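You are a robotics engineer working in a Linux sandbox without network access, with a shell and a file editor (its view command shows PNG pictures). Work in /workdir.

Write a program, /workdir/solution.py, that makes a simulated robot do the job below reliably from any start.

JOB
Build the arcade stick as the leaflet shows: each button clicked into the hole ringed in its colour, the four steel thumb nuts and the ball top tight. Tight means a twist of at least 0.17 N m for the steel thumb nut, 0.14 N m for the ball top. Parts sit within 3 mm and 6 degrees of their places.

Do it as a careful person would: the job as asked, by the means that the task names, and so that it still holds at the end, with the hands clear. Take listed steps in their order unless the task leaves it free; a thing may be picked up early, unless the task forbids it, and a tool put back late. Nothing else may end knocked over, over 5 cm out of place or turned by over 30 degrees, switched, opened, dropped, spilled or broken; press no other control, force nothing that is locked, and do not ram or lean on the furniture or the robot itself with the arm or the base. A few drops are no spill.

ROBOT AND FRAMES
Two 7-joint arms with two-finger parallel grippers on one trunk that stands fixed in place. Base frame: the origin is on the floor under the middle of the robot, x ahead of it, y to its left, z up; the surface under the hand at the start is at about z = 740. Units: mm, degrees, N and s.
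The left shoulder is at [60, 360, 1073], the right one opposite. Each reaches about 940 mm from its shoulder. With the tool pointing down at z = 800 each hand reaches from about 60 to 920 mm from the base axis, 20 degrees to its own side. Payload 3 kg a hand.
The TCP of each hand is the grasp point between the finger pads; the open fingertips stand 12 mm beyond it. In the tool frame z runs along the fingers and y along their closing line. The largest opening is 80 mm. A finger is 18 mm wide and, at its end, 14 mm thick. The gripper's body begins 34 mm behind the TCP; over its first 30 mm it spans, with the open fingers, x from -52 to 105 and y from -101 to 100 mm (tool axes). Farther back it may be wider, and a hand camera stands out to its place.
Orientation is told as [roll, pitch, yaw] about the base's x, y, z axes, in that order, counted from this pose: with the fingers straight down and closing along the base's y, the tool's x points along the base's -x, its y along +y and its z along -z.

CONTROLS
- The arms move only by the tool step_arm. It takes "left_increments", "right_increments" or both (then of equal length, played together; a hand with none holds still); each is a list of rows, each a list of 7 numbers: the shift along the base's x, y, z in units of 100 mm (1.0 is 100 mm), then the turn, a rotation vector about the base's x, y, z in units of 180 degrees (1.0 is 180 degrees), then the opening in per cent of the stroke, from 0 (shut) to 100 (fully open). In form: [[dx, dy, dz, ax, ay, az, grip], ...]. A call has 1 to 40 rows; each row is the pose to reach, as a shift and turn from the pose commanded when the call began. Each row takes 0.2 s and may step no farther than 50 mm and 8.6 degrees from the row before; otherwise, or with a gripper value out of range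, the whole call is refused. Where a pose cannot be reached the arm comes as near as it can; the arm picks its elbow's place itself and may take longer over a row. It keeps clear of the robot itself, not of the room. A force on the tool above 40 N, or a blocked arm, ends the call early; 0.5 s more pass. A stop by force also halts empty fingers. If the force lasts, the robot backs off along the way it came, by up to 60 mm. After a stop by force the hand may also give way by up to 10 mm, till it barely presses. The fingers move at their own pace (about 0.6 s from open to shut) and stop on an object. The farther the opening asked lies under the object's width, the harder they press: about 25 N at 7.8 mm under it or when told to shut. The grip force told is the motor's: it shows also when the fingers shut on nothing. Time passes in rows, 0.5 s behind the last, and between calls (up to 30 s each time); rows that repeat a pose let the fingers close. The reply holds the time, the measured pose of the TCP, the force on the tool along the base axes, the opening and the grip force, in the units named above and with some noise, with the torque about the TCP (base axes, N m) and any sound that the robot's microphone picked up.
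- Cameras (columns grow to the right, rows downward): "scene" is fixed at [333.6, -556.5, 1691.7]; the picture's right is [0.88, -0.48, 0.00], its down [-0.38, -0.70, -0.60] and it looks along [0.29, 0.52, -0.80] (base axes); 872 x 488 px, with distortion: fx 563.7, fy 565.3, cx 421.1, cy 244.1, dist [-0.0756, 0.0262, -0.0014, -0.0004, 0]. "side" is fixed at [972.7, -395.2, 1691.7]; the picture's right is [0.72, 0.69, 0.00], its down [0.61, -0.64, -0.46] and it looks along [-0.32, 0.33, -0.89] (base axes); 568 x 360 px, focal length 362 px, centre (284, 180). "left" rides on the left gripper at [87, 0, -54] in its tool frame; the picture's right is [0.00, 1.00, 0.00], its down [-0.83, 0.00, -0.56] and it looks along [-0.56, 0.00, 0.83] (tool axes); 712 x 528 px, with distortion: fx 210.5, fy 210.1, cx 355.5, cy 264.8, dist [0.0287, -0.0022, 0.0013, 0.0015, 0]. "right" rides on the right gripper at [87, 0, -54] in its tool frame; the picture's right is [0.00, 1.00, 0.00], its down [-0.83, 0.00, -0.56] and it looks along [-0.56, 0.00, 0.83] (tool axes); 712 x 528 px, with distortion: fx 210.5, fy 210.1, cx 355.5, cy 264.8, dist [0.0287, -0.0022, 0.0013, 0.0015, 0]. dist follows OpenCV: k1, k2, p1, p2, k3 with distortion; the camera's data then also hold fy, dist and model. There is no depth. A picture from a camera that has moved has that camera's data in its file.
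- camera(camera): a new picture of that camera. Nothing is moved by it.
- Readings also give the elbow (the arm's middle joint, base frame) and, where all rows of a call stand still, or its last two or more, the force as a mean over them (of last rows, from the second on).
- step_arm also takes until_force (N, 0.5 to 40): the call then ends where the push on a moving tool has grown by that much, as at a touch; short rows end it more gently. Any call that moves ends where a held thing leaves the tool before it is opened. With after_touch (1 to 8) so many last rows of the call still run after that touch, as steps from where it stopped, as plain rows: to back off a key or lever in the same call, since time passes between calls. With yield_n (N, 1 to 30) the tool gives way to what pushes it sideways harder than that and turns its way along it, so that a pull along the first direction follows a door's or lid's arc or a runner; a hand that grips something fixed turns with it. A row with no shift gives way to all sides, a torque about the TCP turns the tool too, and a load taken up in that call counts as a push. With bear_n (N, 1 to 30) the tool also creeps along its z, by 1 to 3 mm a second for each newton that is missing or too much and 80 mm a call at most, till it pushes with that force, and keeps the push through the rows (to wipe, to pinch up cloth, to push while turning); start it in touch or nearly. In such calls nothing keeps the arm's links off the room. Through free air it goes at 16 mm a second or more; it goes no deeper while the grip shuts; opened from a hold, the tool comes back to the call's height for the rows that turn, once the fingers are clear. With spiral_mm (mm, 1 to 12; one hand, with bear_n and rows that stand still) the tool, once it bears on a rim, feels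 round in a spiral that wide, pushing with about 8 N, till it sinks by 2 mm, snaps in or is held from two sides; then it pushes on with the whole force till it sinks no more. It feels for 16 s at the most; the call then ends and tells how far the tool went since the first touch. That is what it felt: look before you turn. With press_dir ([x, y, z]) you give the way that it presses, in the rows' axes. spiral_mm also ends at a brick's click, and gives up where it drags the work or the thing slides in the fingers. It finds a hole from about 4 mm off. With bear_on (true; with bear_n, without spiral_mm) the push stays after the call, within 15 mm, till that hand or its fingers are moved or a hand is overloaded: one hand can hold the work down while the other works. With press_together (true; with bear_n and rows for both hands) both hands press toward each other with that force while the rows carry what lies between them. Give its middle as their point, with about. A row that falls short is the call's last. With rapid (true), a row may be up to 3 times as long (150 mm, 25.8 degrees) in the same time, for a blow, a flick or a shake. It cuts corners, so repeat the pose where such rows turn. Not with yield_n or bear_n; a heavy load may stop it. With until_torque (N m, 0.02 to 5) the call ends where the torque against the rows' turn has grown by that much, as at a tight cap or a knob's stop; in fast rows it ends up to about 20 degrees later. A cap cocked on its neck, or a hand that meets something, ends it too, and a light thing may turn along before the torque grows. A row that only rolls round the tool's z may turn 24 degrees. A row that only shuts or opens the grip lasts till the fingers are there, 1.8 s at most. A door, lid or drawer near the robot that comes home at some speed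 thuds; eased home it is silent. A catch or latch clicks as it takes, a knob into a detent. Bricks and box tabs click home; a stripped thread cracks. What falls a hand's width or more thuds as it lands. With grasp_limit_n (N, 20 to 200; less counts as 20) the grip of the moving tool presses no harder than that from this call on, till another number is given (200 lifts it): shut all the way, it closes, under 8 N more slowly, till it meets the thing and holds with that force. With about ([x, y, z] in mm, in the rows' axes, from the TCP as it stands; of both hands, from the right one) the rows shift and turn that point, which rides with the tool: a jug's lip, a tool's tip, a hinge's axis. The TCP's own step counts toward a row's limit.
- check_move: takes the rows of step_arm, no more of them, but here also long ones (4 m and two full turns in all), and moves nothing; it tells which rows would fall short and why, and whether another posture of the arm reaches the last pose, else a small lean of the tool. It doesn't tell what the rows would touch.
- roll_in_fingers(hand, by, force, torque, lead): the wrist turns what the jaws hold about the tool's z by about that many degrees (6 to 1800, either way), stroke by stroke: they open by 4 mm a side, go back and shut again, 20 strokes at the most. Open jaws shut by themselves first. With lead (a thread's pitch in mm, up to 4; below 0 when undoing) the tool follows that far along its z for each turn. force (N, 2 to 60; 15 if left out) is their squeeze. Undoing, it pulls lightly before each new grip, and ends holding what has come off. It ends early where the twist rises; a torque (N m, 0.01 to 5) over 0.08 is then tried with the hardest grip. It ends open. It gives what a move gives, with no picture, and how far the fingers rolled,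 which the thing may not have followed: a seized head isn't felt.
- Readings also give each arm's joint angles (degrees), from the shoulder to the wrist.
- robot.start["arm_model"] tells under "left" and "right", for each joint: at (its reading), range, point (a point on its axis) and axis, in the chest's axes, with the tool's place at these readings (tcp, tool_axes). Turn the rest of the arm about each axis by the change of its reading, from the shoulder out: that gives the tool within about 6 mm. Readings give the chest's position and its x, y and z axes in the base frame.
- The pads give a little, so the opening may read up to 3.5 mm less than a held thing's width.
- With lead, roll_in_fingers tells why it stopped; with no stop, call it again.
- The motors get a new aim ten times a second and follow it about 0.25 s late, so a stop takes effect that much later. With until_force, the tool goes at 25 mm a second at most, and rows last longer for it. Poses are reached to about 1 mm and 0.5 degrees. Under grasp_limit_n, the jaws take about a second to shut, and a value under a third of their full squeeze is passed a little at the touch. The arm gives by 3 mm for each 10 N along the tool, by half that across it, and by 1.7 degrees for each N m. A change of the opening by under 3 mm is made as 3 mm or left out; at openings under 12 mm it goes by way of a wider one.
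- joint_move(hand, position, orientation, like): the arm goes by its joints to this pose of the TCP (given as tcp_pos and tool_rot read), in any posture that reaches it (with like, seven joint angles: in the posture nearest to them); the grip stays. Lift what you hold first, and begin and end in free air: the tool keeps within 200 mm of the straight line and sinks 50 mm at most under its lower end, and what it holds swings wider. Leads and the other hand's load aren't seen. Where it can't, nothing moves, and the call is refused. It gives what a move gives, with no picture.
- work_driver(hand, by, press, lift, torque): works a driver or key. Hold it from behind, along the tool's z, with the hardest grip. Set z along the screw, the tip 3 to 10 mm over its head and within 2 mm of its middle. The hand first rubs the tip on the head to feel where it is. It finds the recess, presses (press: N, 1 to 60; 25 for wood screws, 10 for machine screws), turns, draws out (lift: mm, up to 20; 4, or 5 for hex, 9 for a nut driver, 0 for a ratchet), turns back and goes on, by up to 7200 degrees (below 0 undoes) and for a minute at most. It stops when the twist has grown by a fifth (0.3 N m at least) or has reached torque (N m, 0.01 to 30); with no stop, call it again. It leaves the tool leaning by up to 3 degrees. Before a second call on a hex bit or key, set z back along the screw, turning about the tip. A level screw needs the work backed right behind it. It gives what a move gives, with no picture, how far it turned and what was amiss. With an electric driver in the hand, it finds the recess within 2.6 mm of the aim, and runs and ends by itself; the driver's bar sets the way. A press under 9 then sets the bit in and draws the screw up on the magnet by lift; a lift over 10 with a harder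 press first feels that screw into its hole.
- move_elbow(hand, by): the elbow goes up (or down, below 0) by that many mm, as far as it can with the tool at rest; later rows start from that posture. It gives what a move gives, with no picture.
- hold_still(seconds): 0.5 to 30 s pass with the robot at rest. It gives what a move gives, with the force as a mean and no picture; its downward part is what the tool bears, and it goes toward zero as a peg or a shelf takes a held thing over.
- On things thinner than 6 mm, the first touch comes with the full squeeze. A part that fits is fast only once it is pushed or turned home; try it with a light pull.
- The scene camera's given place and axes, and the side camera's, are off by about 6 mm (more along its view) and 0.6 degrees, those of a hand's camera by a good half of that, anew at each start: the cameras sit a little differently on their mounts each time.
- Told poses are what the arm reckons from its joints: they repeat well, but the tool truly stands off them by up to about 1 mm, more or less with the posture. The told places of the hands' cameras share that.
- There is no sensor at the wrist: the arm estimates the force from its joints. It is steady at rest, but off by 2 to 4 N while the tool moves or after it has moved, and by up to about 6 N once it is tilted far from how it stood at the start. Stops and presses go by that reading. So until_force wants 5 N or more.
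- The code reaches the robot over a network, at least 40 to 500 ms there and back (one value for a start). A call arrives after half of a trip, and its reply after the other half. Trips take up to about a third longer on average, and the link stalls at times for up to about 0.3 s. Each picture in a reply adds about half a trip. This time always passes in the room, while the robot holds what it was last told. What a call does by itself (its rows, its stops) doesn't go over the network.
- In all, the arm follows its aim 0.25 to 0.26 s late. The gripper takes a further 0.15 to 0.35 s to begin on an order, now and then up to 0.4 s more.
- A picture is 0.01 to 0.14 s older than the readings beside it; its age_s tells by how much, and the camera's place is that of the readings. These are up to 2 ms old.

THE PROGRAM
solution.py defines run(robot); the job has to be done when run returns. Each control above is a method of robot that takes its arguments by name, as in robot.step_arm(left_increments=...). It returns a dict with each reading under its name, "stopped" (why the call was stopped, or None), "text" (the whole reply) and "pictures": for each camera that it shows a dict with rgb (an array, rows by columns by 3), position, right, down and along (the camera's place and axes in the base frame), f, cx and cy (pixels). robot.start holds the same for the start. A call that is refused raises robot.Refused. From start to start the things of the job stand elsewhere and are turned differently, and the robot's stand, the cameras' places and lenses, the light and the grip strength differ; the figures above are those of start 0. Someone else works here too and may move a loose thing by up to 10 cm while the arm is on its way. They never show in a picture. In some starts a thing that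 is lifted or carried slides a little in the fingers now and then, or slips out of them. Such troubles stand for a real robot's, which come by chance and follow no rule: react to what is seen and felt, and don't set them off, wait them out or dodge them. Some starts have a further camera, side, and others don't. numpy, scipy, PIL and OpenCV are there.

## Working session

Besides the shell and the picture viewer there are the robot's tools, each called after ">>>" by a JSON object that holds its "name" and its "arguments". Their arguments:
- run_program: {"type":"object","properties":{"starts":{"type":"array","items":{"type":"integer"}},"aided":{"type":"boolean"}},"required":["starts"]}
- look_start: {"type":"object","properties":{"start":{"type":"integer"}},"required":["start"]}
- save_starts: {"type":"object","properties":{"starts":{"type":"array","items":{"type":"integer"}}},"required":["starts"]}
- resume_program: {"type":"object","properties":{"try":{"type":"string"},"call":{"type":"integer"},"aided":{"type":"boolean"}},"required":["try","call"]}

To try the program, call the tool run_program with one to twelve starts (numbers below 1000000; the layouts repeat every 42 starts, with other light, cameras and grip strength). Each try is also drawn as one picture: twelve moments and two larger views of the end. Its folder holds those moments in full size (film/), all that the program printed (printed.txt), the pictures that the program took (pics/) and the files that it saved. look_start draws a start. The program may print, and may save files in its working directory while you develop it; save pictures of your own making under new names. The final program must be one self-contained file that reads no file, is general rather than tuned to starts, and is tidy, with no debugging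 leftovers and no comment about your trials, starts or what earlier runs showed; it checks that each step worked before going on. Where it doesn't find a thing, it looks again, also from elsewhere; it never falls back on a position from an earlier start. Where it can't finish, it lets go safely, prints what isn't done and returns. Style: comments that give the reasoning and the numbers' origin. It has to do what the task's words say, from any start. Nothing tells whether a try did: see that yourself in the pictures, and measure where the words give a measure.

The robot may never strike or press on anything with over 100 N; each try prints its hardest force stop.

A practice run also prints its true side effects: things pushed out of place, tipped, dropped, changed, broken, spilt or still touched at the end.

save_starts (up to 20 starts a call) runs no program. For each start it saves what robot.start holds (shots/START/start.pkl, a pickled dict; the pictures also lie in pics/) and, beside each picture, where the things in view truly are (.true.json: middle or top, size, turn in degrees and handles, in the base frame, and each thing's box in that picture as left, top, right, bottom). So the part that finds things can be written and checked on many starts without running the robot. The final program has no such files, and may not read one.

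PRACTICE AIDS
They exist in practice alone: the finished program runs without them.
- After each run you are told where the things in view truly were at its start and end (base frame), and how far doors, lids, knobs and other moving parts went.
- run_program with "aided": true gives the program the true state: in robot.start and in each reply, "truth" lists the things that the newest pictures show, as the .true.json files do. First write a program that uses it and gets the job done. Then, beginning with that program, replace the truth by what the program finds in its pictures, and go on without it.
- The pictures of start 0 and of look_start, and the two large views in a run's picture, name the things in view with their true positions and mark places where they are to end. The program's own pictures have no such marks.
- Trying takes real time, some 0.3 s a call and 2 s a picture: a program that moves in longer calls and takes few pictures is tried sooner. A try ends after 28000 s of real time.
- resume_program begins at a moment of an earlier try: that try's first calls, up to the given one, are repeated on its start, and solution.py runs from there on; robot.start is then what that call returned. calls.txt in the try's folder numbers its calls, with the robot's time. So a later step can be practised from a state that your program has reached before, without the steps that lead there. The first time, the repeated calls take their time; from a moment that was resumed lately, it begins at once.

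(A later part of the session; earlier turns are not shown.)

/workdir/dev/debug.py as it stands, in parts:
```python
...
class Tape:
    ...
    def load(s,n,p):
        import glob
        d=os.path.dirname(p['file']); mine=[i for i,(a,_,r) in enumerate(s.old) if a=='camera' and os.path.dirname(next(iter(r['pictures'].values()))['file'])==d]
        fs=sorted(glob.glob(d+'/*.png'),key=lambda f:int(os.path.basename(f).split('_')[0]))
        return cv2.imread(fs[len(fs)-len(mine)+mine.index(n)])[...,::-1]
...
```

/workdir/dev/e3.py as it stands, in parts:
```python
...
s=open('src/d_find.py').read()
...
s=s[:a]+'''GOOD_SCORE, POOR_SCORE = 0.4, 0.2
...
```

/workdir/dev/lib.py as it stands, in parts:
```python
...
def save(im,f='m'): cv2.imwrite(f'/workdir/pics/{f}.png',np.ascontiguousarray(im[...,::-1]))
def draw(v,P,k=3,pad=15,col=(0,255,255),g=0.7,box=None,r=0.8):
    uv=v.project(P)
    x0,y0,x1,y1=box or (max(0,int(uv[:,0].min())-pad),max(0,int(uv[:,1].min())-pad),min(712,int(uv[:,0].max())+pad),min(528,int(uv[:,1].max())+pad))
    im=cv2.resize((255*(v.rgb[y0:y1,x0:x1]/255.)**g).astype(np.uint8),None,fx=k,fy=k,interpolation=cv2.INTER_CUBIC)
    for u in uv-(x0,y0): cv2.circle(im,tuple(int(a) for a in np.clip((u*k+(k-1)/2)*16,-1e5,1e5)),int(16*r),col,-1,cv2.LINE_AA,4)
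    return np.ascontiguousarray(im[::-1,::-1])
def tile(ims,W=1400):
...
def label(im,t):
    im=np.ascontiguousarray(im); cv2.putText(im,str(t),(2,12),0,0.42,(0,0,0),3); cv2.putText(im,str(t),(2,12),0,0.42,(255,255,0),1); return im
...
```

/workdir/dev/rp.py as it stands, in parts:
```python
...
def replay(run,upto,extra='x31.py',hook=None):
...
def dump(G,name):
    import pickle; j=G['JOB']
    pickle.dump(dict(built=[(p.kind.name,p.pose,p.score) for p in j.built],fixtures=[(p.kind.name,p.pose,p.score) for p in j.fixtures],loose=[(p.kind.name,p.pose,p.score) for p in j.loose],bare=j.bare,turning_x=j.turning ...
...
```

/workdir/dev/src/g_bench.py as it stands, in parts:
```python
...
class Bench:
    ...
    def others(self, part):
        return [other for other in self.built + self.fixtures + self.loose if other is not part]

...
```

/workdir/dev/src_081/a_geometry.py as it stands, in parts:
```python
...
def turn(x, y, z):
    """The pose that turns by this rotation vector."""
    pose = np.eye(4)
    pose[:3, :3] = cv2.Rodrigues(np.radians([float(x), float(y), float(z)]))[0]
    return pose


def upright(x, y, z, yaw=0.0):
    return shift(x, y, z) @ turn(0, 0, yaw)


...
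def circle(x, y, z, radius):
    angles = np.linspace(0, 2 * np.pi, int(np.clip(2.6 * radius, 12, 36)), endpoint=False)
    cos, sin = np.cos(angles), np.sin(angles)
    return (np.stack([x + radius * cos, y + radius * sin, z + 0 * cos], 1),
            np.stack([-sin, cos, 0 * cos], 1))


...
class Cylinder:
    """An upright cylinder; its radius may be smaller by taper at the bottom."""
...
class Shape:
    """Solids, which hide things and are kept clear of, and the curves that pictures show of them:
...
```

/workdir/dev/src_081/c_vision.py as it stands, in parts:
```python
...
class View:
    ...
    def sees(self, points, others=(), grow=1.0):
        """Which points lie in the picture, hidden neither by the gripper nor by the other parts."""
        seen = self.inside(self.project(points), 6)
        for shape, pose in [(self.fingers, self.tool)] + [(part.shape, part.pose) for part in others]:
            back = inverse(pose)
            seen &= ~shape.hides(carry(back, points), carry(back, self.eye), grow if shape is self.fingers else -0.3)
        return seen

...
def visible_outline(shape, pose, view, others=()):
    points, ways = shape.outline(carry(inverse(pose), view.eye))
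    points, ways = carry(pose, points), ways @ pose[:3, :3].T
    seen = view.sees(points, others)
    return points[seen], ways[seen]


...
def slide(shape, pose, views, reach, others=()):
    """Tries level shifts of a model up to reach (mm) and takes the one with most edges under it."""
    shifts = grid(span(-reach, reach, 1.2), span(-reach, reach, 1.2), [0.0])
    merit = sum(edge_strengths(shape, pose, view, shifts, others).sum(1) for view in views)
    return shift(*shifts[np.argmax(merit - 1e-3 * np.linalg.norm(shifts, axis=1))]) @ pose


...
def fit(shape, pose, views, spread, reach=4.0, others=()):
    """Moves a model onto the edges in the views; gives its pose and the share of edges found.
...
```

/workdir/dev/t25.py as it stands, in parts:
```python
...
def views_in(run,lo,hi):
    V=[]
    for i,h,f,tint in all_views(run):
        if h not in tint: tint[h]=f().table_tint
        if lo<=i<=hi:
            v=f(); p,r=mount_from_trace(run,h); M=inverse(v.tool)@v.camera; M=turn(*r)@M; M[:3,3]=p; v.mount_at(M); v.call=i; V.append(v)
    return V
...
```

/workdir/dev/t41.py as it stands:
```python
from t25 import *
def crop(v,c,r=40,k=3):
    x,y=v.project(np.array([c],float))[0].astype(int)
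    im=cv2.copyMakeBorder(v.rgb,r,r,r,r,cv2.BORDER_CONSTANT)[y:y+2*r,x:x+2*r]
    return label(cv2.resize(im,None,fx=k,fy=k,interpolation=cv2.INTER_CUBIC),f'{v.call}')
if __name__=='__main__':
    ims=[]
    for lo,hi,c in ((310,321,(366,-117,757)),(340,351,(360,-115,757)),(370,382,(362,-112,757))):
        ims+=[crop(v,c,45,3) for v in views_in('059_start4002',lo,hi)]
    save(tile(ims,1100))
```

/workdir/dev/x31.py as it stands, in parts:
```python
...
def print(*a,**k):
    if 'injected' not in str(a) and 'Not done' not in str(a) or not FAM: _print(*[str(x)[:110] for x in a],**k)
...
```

```bash
cd /workdir/dev; cat t25.py; cat traces.py; cat debug.py; cat x31.py; cat ev.py; ls sets | head -50; cat mkset.py
```

```text
from t16 import *
def views_in(run,lo,hi):
    V=[]
    for i,h,f,tint in all_views(run):
        if h not in tint: tint[h]=f().table_tint
        if lo<=i<=hi:
            v=f(); p,r=mount_from_trace(run,h); M=inverse(v.tool)@v.camera; M=turn(*r)@M; M[:3,3]=p; v.mount_at(M); v.call=i; V.append(v)
    return V
def shots(V,parts,known,k=3):
    return [label(draw(v,visible_outline(p.shape,p.pose,v,known)[0],k=k,pad=12,r=0.6),f'{v.call} {p.score:.2f}') for p in parts for v in best_views(V,p,known)]
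if __name__=='__main__':
  ims=[]
  for run,lo,hi,kind,c in (('049_start43',58,86,BOARD,(595,100.4)),('049_start46',83,110,BOARD,(595,100)),('049_start51',58,86,BOARD,(595,100.3)),('049_start45',627,634,BUTTONS[BLUE],(590,47))):
    V=views_in(run,lo,hi); known=[Part(CASE,upright(*c,740,-90))]
    if kind is not BOARD: known.append(Part(PANEL,upright(*c,786,-90)))
    t0=time.time(); P=find_parts(V,[kind],known,True); print(run,len(V),f'{time.time()-t0:.1f}s',[(p.middle,pp(p.pose),round(p.score,2)) for p in P])
    ims+=shots(V,P,known)
  save(tile(ims))
trace(Bench,'survey',lambda r,s:'case '+pp(s.built[0].pose)+' mounts '+' '.join(str(a.mount[:3,3])+str(rotvec_of(a.mount@inverse(a.told_mount))) for a in s.arms))
trace(Bench,'take_stock',lambda r,s,*a:'; '.join(f'{p.kind.name[:6]} {p.pose[0,3]:.0f},{p.pose[1,3]:.0f} {p.score:.2f}' for p in s.loose)+' MISSING '+str([k.name for k in KINDS if k.count>sum(p.kind is k for p in s.loose+s.built+s.fixtures)]))
trace(Bench,'best_grasp',lambda g,s,parts,targets=None,ignored=():f'{parts[0].kind.name} mounting={bool(targets)} '+(f'{g.arm.name} cost {g.cost:.1f} w{g.width:.1f} at {pp(g.part.pose@g.hold)} to {pp(g.target@g.hold)}' if g else 'none'))
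trace(Bench,'follow',lambda r,s,p,v,reach:pp(p.pose)+f' {LAST[0].score:.2f} e{LAST[0].edges:.2f} {r}')
LAST=[None]
_ex=examine
def examine(*a,**k):
    LAST[0]=_ex(*a,**k); return LAST[0]
trace(Bench,'fit_held',lambda r,s,a,*x,**k:f'{a.held.pose[:3,3]} {rotvec_of(a.held.pose@DOWN)} {a.held.score:.2f} w{a.read("grip_width")} f{a.read("finger_force")}')
trace(Job,'check_held',lambda r,s,a,*x,**k:f'{a.held.pose[:3,3]} {rotvec_of(a.held.pose@DOWN)} {a.held.score:.2f} w{a.read("grip_width")}')
trace(Job,'locate',lambda r,s,*a,**k:pp(s.built[0].pose))
trace(Job,'locate_shaft',lambda r,s,*a,**k:str(carry(inverse(s.built[0].pose),s.known(LEVER).pose[:3,3])))
trace(Arm,'touch',lambda r,a,*x,**k:f'left {r:.1f} {pp(a.told())} F{a.read("contact_force")} {"stop" if a.reply["stopped"] else ""} '+' '.join(l for l in a.reply['text'].split('\n') if 'heard' in l))
for _n in ('mount','lower','click','screw','put_down','pick'): trace(Job if hasattr(Job,_n) and _n in Job.__dict__ else Bench,_n,lambda r,*a,**k:'ok')
trace(Job,'recover',lambda r,s:'done')
trace(Job,'read_rings',lambda r,s:str([k.name[:3] for k in s.rings.values()]))
trace(Arm,'can_follow',lambda r,a,p:'' if r else 'NO '+TAPE.log[-1][2]['text'][:120])
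trace(Arm,'lift_elbow',lambda r,a:str(a.read('joint angles').round()) if TAPE.log[-1][0]=='move_elbow' else '')

trace(Arm,'feels_twist',lambda r,a,t:f'{r} '+str([x for x in a.reply['text'].split('\n') if x.startswith(('fingers r','strokes'))]))
trace(Job,'start_thread',lambda r,s,a,seat,home,*far:f'{far} {(a.told()-home)[:3,3]} F{a.read("contact_force")} '+str([x[-22:] for x in a.reply['text'].split('\n') if 'first touch' in x]))

trace(Arm,'unwind',lambda r,a:str(a.read('joint angles').round()))
trace(Bench,'search',lambda r,a,*x:'done')
_fh=find_hole
def find_hole(b,v):
    r=_fh(b,v); say('hole',None if r is None else (round(tilt_of(r)),r[:3,2]),carry(b.pose,BALL_MIDDLE*UP)); return r
def _loud(name):
    f=getattr(Job,name)
    def g(*a,**k):
        try: return f(*a,**k)
        except Trouble: raise
        except Exception: say('CRASH',traceback.format_exc()); print('CRASH in',name); raise
    setattr(Job,name,g)
for _n in ('mount','recover','stand_ball','survey','read_rings'): _loud(_n)

_vf=Bench.verify
def verify(s,F):
    g,l=len(s.ghosts),len(s.loose); _vf(s,F); d=lambda p:f'{p.middle.round()}t{tilt_of(p.pose):.0f} s{p.score:.2f} L{p.likeness:.2f}'
    say('verify',F[0].kind.name+' first '+d(F[0]) if F else 'nothing','NO',*map(d,s.ghosts[g:]),'YES',*map(d,s.loose[l:]))
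Bench.verify=verify


# ================= DEBUG (dev only)
import pickle, sys, time, traceback, os
np.set_printoptions(precision=2,suppress=True,linewidth=220)
def pp(T): return f'({T[0,3]:.1f},{T[1,3]:.1f},{T[2,3]:.1f}) y{yaw_of(T if T[2,2]>0 else T@DOWN):.1f} t{tilt_of(T if T[2,2]>0 else T@DOWN):.1f}'
class Done(BaseException): pass
class Tape:
    """logs the calls; the first ones may be answered from an earlier run's log"""
    def __init__(s,robot,src=None,upto=0):
        s.r=robot; s.src=src; s.upto=upto; s.Refused=robot.Refused if robot else RuntimeError
        s.old=pickle.load(open(src+'/log.pkl','rb')) if src else None
        s.start=s.fill(0) if src else robot.start
        s.log=[('start',{},s.old[0][2] if src else s.strip(s.start,0))]
    def strip(s,r,n):
        r=dict(r); r['pictures']={k:{**{a:b for a,b in p.items() if a!='rgb'},'file':f'{os.getcwd()}/pics/{n:03d}_{k}.png'} for k,p in r.get('pictures',{}).items()}; return r
    def fill(s,n):
        r=dict(s.old[n][2]); r['pictures']={k:{**p,'rgb':s.load(n,p) if n else None} for k,p in r['pictures'].items()}; return r
    def load(s,n,p):
        import glob
        d=os.path.dirname(p['file']); mine=[i for i,(a,_,r) in enumerate(s.old) if a=='camera' and os.path.dirname(next(iter(r['pictures'].values()))['file'])==d]
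        fs=sorted(glob.glob(d+'/*.png'),key=lambda f:int(os.path.basename(f).split('_')[0]))
        return cv2.imread(fs[len(fs)-len(mine)+mine.index(n)])[...,::-1]
    def __getattr__(s,name):
        def g(**k):
            n=len(s.log)
            if s.src and n<=s.upto:
                if n>=len(s.old): raise Done('end of tape')
                if s.old[n][0]!=name: raise Done(f'tape differs at {n}: {s.old[n][0]} vs {name}')
                s.log.append(s.old[n]); return s.fill(n)
            if s.r is None: raise Done('end')
            if time.process_time()>CAP: print('CPU CAP'); raise Done('cpu cap')
            r=getattr(s.r,name)(**k); s.log.append((name,k,s.strip(r,n)))
            if r.get('stopped') and 'until_force' not in k and 'until_torque' not in k: say('STOP',name,r['stopped'])
            return r
        return g
TAPE=None; TRACE=[]; CAP=800
def say(*a):
    if TAPE is None: return print(*a)
    t=next(r['time_s'] for _,_,r in TAPE.log[::-1] if 'time_s' in r)
    TRACE.append(f'{len(TAPE.log)-1} {t:.0f}s '+' '.join(str(x) for x in a))
    if ECHO: print(TRACE[-1])
ECHO=False
def trace(owner,name,show):
    if not hasattr(owner,name): return
    f=getattr(owner,name)
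    def g(*a,**k):
        try: r=f(*a,**k)
        except Trouble as e: say(name,'TROUBLE',e); raise
        try:
            t=show(r,*a,**k)
            if t: say(name,t)
        except Exception as e: say(name,'trace error',repr(e))
        return r
    setattr(owner,name,g)
exec(open('/workdir/dev/traces.py').read())
_run=run
def run(robot,src=None,upto=0):
    global TAPE
    TAPE=Tape(robot,src or RESUME[0],upto or RESUME[1]); t0=time.time()
    try: _run(TAPE)
    except Done as e: say('DONE',e)
    except Exception: print(traceback.format_exc()[-200:]); say(traceback.format_exc())
    finally:
        if robot:
            pickle.dump(TAPE.log,open('log.pkl','wb')); open('trace.txt','w').write('\n'.join(TRACE)+'\n')
            print('calls',len(TAPE.log),'real',round(time.time()-t0),'cpu',round(time.process_time()))

import random,re
START=int(re.search(r'start(\d+)',os.getcwd()).group(1)); RNG=random.Random(START); FAM=START//1000
ODDS={1:lambda k:0 if k in (BOARD,LEVER,PANEL) else 0.3 if k.name.endswith('button') and k is not BUTTONS[PALE] else 0.7,
      2:lambda k:k in (BOARD,LEVER), 3:lambda k:k is PANEL, 4:lambda k:k in (SLEEVE,WASHER,BALL)}.get(FAM,lambda k:0)
ARMED=[False]
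def real(kind):
    out={}
    for n,k,r in TAPE.log[-12:]:
        t=r.get('truth') or []; t=t['things'] if isinstance(t,dict) else t
        for x in t:
            if 'centre' in x and all(w in x['name'] for w in kind.name.split()): out[tuple(x['centre'])]=(x['tilt'],x['yaw'])
    return ' '.join(f'{c[0]:.0f},{c[1]:.0f},{c[2]:.0f}/t{t[0]}' for c,t in out.items())
_pick=Bench.pick
def pick(s,g):
    ok=_pick(s,g)
    if ok and ARMED[0]: ARMED[0]=False; g.arm.fuse=RNG.choice([1,2,3]+list(range(1,19)))
    return ok
Bench.pick=pick
_play=Arm.play
def play(a,rows,**g):
    fuse=getattr(a,'fuse',None)
    if fuse is None or a.held is None or g: return _play(a,rows,**g)
    if fuse>=len(rows): a.fuse-=len(rows); return _play(a,rows,**g)
    kind=a.held.kind; a.held=None; a.fuse=None
    if FAM in (1,4) and RNG.random()<0.6:
        base=rows[fuse][0]; up=max(0,min(25,850-base[2])); d=np.array([0,0,up,*(unit(np.array([RNG.gauss(0,1),RNG.gauss(0,1)]))*RNG.uniform(15,33)),0])
        _play(a,rows[:fuse+1]+[(base+d*[1,1,1,k/4,k/4,0],0) for k in range(5)]+[(base+d,a.held_width+10)]*4+[(base+d*[1,1,1,k/4,k/4,0],a.held_width+10) for k in (3,2,1,0)])
    else: _play(a,rows[:fuse]+[(aim,a.held_width+8) for aim,_ in rows[fuse:fuse+3]])
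    say('INJECT',kind.name,pp(a.told())); LASTKIND[0]=kind
    raise Trouble(f'injected drop')
Arm.play=play; LASTKIND=[None]
_rec=Job.recover
def recover(s):
    _rec(s); k=LASTKIND[0]
    if k: say('BELIEF',k.name,' '.join(f'{p.middle.round()}/t{tilt_of(p.pose):.0f}/{p.score:.2f}' for p in s.loose if p.kind is k),'TRUE',real(k))
Job.recover=recover
_insist=Job.insist
def insist(s,seat):
    ARMED[0]=RNG.random()<ODDS(seat.kind)
    if FAM in (4,5) and (seat.kind is NUT or seat.kind.name.endswith('button')): return
    try: _insist(s,seat)
    except Trouble as e:
        if not FAM or seat.kind is PANEL: raise
        print('FAILED',seat.kind.name,e); say('FAILED',seat.kind.name,e)
        try: s.unload(s.at_work)
        except Trouble: pass
    if (FAM,seat.kind) in ((2,LEVER),(3,PANEL),(6,BOARD)): raise Trouble('end of test')
Job.insist=insist
_print=print
def print(*a,**k):
    if 'injected' not in str(a) and 'Not done' not in str(a) or not FAM: _print(*[str(x)[:110] for x in a],**k)
CAP=1300
from t25 import *
import multiprocessing as mp
ALL={k.name:k for k in KINDS+[LEAFLET,PANEL_REST]}
def load(pat='*'): return [e for f in sorted(glob.glob(f'sets/*.pkl')) for e in pickle.load(open(f,'rb')) if re.search(pat,f"{e['run']}:{e['call']}:{e['kind']}:t{e['truth'].get('tilt','?')}")]
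def setup(e,which='seek'):
    c=e[which]; return ALL[e['kind']],views_in(e['run'],c[0],c[-1]),[Part(ALL[n],p) for n,p in e['known']]
def one(e):
    t0=time.time(); T=e['truth']; out=f"{e['run'][-4:]}:{e['call']} {e['kind'][:6]} true {T.get('c',np.zeros(0)).astype(int)} t{T.get('tilt')}"
    for which in ('seek',):
        K,V,known=setup(e,which)
        if K is PANEL: continue
        F=find_fallen(K,Plan(V),known,[])
        for _ in range(2):
            if not F: break
            f=F[0]; F=[p for p in F if np.linalg.norm((p.middle-f.middle)[:2])>=0.7*K.size[0]]
            out+=f' | {f.middle.round().astype(int)} t{tilt_of(f.pose):.0f} {f.score:.2f}'
    return out+f' {time.time()-t0:.0f}s'
if __name__=='__main__':
    with mp.Pool(2) as p:
        for r in p.imap(one,load(sys.argv[1])): print(r,flush=True)
057_start2001.pkl
057_start2002.pkl
057_start2003.pkl
057_start2004.pkl
057_start2013.pkl
057_start2016.pkl
057_start2025.pkl
057_start2034.pkl
058_start1001.pkl
058_start1002.pkl
058_start1003.pkl
058_start1010.pkl
from t31 import *
import re,os
ALL={k.name:k for k in KINDS}
def kind6(n): return next(k for k in KINDS if k.name[:6].strip()==n.strip())
def events(run):
    L=open(f'/workdir/runs/{run}/trace.txt').read().strip().split('\n'); log=pickle.load(open(f'/workdir/runs/{run}/log.pkl','rb'))
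    cams=[i for i,(n,k,r) in enumerate(log) if n=='camera']
    V=sv(run); S=find_parts(V,[CASE,PANEL,TRAY,BOARD,LEVER]); get=lambda K:next((p for p in S if p.kind is K),None)
    case=get(CASE).pose; fix=[p for p in (get(TRAY),find_leaflet(Plan(V),get(CASE))) if p]
    seats=[(BOARD,(45,-5,14)),(LEVER,(*LEVER_HOLE,6)),(PANEL,(0,0,46))]+[(NUT,(*s,50)) for s in STUDS]; done=[]; n=0; out=[]
    for j,l in enumerate(L):
        w=l.split()
        if len(w)<3 or not w[0].isdigit(): continue
        c=int(w[0])
        if w[2]=='locate' and w[3][0]=='(':
            x=re.findall(r'-?[\d.]+',l.split('locate')[1]); case=upright(*map(float,x[:4]))
        if w[2]=='read_rings':
            seats+=[(next(k for k in BUTTONS.values() if k.name[:3]==r),(*h,27.4)) for r,h in zip(eval(l.split('read_rings')[1]),BIG_HOLES)]+[(SMALL_BUTTON,(*h,27.4)) for h in SMALL_HOLES]+[(SLEEVE,(*LEVER_HOLE,43.6)),(WASHER,(*LEVER_HOLE,50)),(BALL,(*LEVER_HOLE,79))]
        if w[2:4]==['mount','ok']: done.append(seats[n]); n+=1
        if w[2]=='FAILED': n+=1
        if w[2]=='INJECT' or (w[2]=='mount' and 'slipped' in l):
            K=next(k for k in KINDS if k.name in l.split(w[2])[1])
            ts=next((m for m in L[j:] if 'take_stock' in m),None)
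            if not ts: continue
            loose=[]
            for nm,x,y in re.findall(r'([a-z][a-z ]+) (\d+),(-?\d+) [\d.]+',ts.split('take_stock')[1]):
                k=kind6(nm); p=Part(k,upright(float(x),float(y),740+(16 if k is WASHER else 0)))
                loose.append(get(k) if k in (PANEL,BOARD,LEVER) and get(k) and gap(get(k).pose,p.pose)<5 else p)
            if K.name not in ts.split('MISSING')[1]: loose.remove([p for p in loose if p.kind is K][-1])
            known=[Part(CASE,case)]+[Part(k,case@upright(*p)) for k,p in done]+fix+loose
            mine=[i for i in cams if i>c]; e=int(ts.split()[0]); seek=[i for i in mine if i<=e][-3:]
            nx=next((m for m in L[j:] if 'search done' in m or 'recover done' in m),''); sweep=[i for i in mine if i>e][:10] if 'search done' in nx else []
            T={}
            for _,_,r in log[seek[0]:(sweep or seek)[-1]+1]:
                t=r.get('truth') or []; t=t['things'] if isinstance(t,dict) else t
                for x in t:
                    if 'centre' in x and all(v in x['name'] for v in K.name.split()) and not any(p.kind is K and np.linalg.norm(p.middle[:2]-x['centre'][:2])<6 and abs(p.middle[2]-x['centre'][2])<12 for p in known): T=dict(c=np.array(x['centre'],float),tilt=x['tilt'],yaw=x['yaw'])
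            out.append(dict(run=run,call=c,kind=K.name,seek=seek,sweep=sweep,known=[(p.kind.name,p.pose) for p in known],truth=T))
            print(run,c,K.name,seek,len(sweep),T,flush=True)
    return out
if __name__=='__main__':
    os.makedirs('sets',exist_ok=True)
    for run in sys.argv[1:]: pickle.dump(events(run),open(f'sets/{run}.pkl','wb'))
```

```bash
cd /workdir/dev; cat > t68.py <<'EOF'
from t41 import *
def nuts(run):
    log=pickle.load(open(f'/workdir/runs/{run}/log.pkl','rb')); out={}
    for i,(n,k,r) in enumerate(log):
        if n!='camera': continue
        t=r.get('truth') or []; t=t['things'] if isinstance(t,dict) else t
        out[i]=[(np.array(x['centre'],float),x['tilt'],x['yaw']) for x in t if 'centre' in x and 'nut' in x['name']]
    return out
if __name__=='__main__':
    run=sys.argv[1]; N=nuts(run); V=views_in(run,int(sys.argv[2]),int(sys.argv[3])); ims=[]
    want=int(sys.argv[4])
    for v in V:
        for c,t,y in N[v.call]:
            d=np.linalg.norm(v.eye-c)
            if abs(t-want)<20 and c[2]<760 and d<float(sys.argv[5]) and v.sees(c[None]).all():
                r=int(210*17/d)+2; ims.append(label(crop(v,c,r,100/r),f'          {d:.0f}'))
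    print(len(ims)); save(tile(ims[:28],1420))
EOF
python3 t68.py 082_start1023 360 660 180 230
```

```text
32
```

View /workdir/pics/m.png

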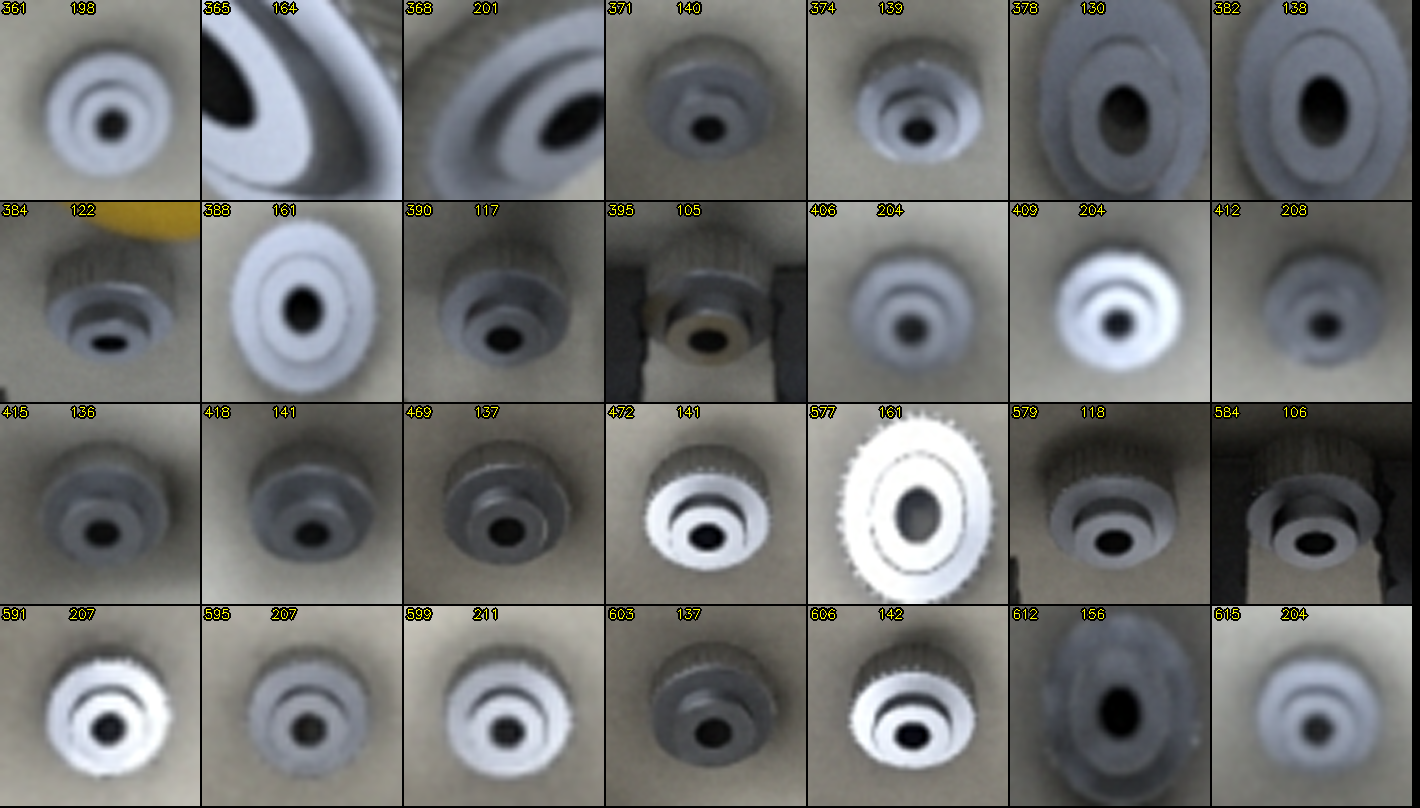

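```bash
cd /workdir/dev; cat > t69.py <<'EOF'
from t68 import *
run='082_start1023'; N=nuts(run); V=views_in(run,360,660)
def nut(rb,hb,R,H,rh): return Shape([Cylinder(rb,0,hb),Cylinder(R,hb,H)],[circle(0,0,H,rh),circle(0,0,0,rh)])
S=[(v,c,t) for v in V for c,t,y in N[v.call] if c[2]<760 and (t>170 or t<5) and np.linalg.norm(v.eye-c)<170 and v.sees(c[None]).all()]
print(len(S),sum(t>90 for v,c,t in S))
def merit(p,flip):
    sh=nut(*p); m=[]
    for v,c,t in S:
        if (t>90)!=flip: continue
        pose=upright(c[0],c[1],740+p[3])@turn(180,0,0) if flip else upright(c[0],c[1],740)
        pose=slide(sh,pose,[v],2.4); pose,f=fit(sh,pose,[v],(1,1,0.3,0.1,0.1,0),2)
        m.append(f)
    return np.mean(m)
base=[6.5,4,11,12.7,2.8]
for k,vals in ((0,(5.5,6,6.3,6.6,7,7.5,8)),(1,(3,3.5,4,4.5,5)),(2,(10.5,10.75,11,11.25)),(3,(12,12.4,12.7,13,13.4)),(4,(2.3,2.5,2.8,3.1))):
    r=[]
    for x in vals:
        p=list(base); p[k]=x; r.append((merit(p,True),merit(p,False),x))
    print(k,[(x,round(a,2),round(b,2)) for a,b,x in r]); base[k]=max(r,key=lambda q:q[0]+q[1])[2]
print(base)
EOF
python3 t69.py
```

```text
30 21
0 [(5.5, np.float64(0.51), np.float64(0.51)), (6, np.float64(0.59), np.float64(0.51)), (6.3, np.float64(0.64), np.float64(0.51)), (6.6, np.float64(0.7), np.float64(0.51)), (7, np.float64(0.69), np.float64(0.51)), (7.5, np.float64(0.63), np.float64(0.51)), (8, np.float64(0.52), np.float64(0.51))]
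1 [(3, np.float64(0.66), np.float64(0.51)), (3.5, np.float64(0.69), np.float64(0.51)), (4, np.float64(0.7), np.float64(0.51)), (4.5, np.float64(0.69), np.float64(0.51)), (5, np.float64(0.65), np.float64(0.51))]
2 [(10.5, np.float64(0.57), np.float64(0.41)), (10.75, np.float64(0.65), np.float64(0.52)), (11, np.float64(0.7), np.float64(0.51)), (11.25, np.float64(0.69), np.float64(0.44))]
3 [(12, np.float64(0.65), np.float64(0.51)), (12.4, np.float64(0.68), np.float64(0.51)), (12.7, np.float64(0.7), np.float64(0.51)), (13, np.float64(0.71), np.float64(0.52)), (13.4, np.float64(0.7), np.float64(0.51))]
4 [(2.3, np.float64(0.64), np.float64(0.41)), (2.5, np.float64(0.66), np.float64(0.45)), (2.8, np.float64(0.71), np.float64(0.52)), (3.1, np.float64(0.73), np.float64(0.54))]
[6.6, 4, 11, 13, 3.1]
```

```bash
cd /workdir/dev; cat > t70.py <<'EOF'
from t68 import *
run='082_start1023'; N=nuts(run); V=views_in(run,170,660)
def nut(rb,hb,R,H,rh): return Shape([Cylinder(rb,0,hb),Cylinder(R,hb,H)],[circle(0,0,H,rh),circle(0,0,0,rh)])
S=[(v,c,t) for v in V for c,t,y in N[v.call] if c[2]<760 and (t>170 or t<5) and np.linalg.norm(v.eye-c)<150 and v.sees(c[None]).all()]
sh=nut(6.8,4,11,13,3); ims=[]
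for flip in (False,True):
  for v,c,t in [s for s in S if (s[2]>90)==flip][:7]:
    pose=upright(c[0],c[1],753)@turn(180,0,0) if flip else upright(c[0],c[1],740)
    pose=slide(sh,pose,[v],2.4); pose,f=fit(sh,pose,[v],(1,1,0.3,0.1,0.1,0),2)
    r=int(210*17/np.linalg.norm(v.eye-c))+2
    ims.append(cv2.resize(label(draw(v,visible_outline(sh,pose,v)[0],k=6,pad=8,r=0.3),f'{v.call} {f:.2f}'),(230,230)))
save(tile(ims,1640))
EOF
python3 t70.py
```

```text
(no output)
```

View /workdir/pics/m.png

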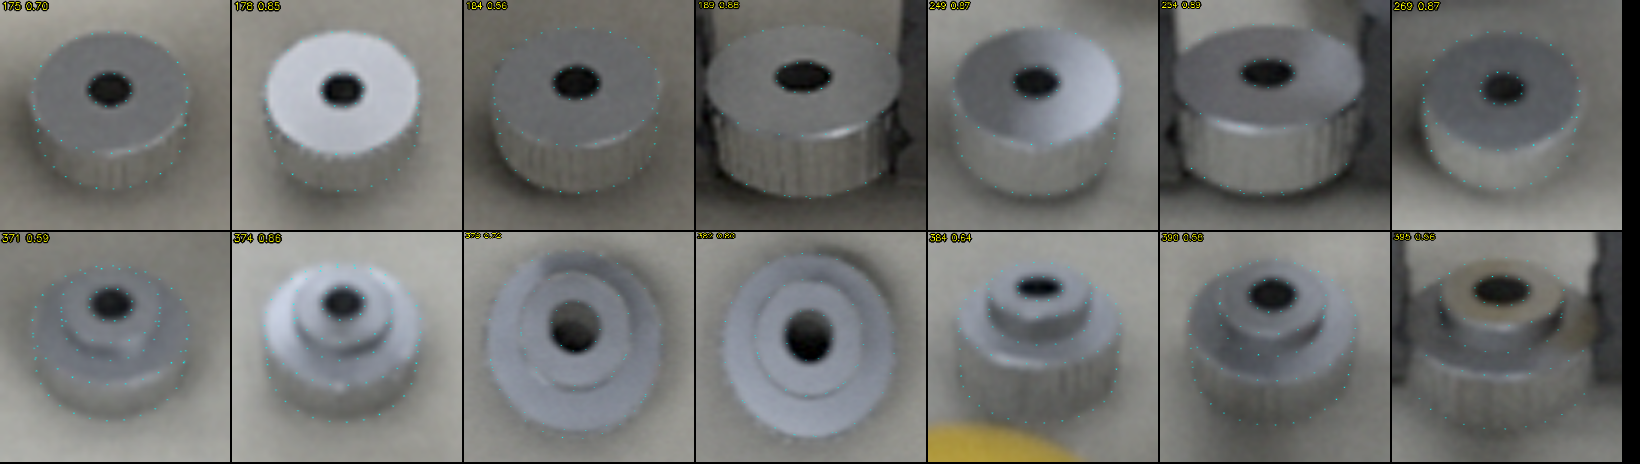

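```bash
cd /workdir/dev; rm -rf src_082; cp -r src src_082; cat > t71.py <<'EOF'
"""dumps the verify events of a run"""
import sys,pickle,os
os.environ['SRC']='src_082'
from rp import replay
run=sys.argv[1]; EV=[]
def hook(G):
    B=G['Bench']; ts=B.take_stock; vf=B.verify; cur={}
    look=G['Arm'].look
    def lk(a):
        v=look(a); v.call=len(G['TAPE'].log)-1; return v
    G['Arm'].look=lk
    def take_stock(s,views): cur['views']=[v.call for v in views]; ts(s,views)
    def verify(s,F):
        n=len(G['TAPE'].log); known=[(p.kind.name,p.pose.copy()) for p in s.others(None)]; vf(s,F)
        if F: EV.append(dict(run=run,kind=F[0].kind.name,seek=cur['views'],known=known,close=[i for i in range(n,len(G['TAPE'].log)) if G['TAPE'].log[i][0]=='camera'],first=F[0].middle))
    B.take_stock=take_stock; B.verify=verify
G=replay(run,int(sys.argv[2]),hook=hook); print(G['TRACE'][-1][:200],len(EV))
os.makedirs('ver',exist_ok=True); pickle.dump(EV,open(f'ver/{run}.pkl','wb'))
EOF
for r in 1022 1023 1024 1025; do grep -n "read_rings\|click ok" /workdir/runs/082_start$r/trace.txt | head -2; grep -c "verify thumb" /workdir/runs/082_start$r/trace.txt; done
(timeout 570 python3 t71.py 082_start1023 3000 & timeout 570 python3 t71.py 082_start1024 3000; wait)
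```

```text
47:125 197s read_rings ['red', 'blu', 'yel', 'whi', 'blu', 'red', 'whi', 'yel']
158:493 1110s click ok
2
58:150 304s read_rings ['red', 'blu', 'yel', 'whi', 'blu', 'red', 'whi', 'yel']
329:1055 2684s click ok
14
52:149 301s read_rings ['red', 'blu', 'yel', 'whi', 'blu', 'red', 'whi', 'yel']
197:710 1916s click ok
4
48:127 224s read_rings ['red', 'blu', 'yel', 'whi', 'blu', 'red', 'whi', 'yel']
328:817 2045s click ok
11
711 1918s DONE tape differs at 712: step_arm vs check_move 5
```

```bash
cd /workdir/dev; (python3 t71.py 082_start1023 3000 > /tmp/a.txt 2>&1 & python3 t71.py 082_start1025 3000 > /tmp/b.txt 2>&1; python3 t71.py 082_start1022 3000 > /tmp/c.txt 2>&1; wait); cat /tmp/[abc].txt
```

```text
Still running in the background as job /tmp/bash_jobs.1000/7686e9ce2091 (pid 17038).
```

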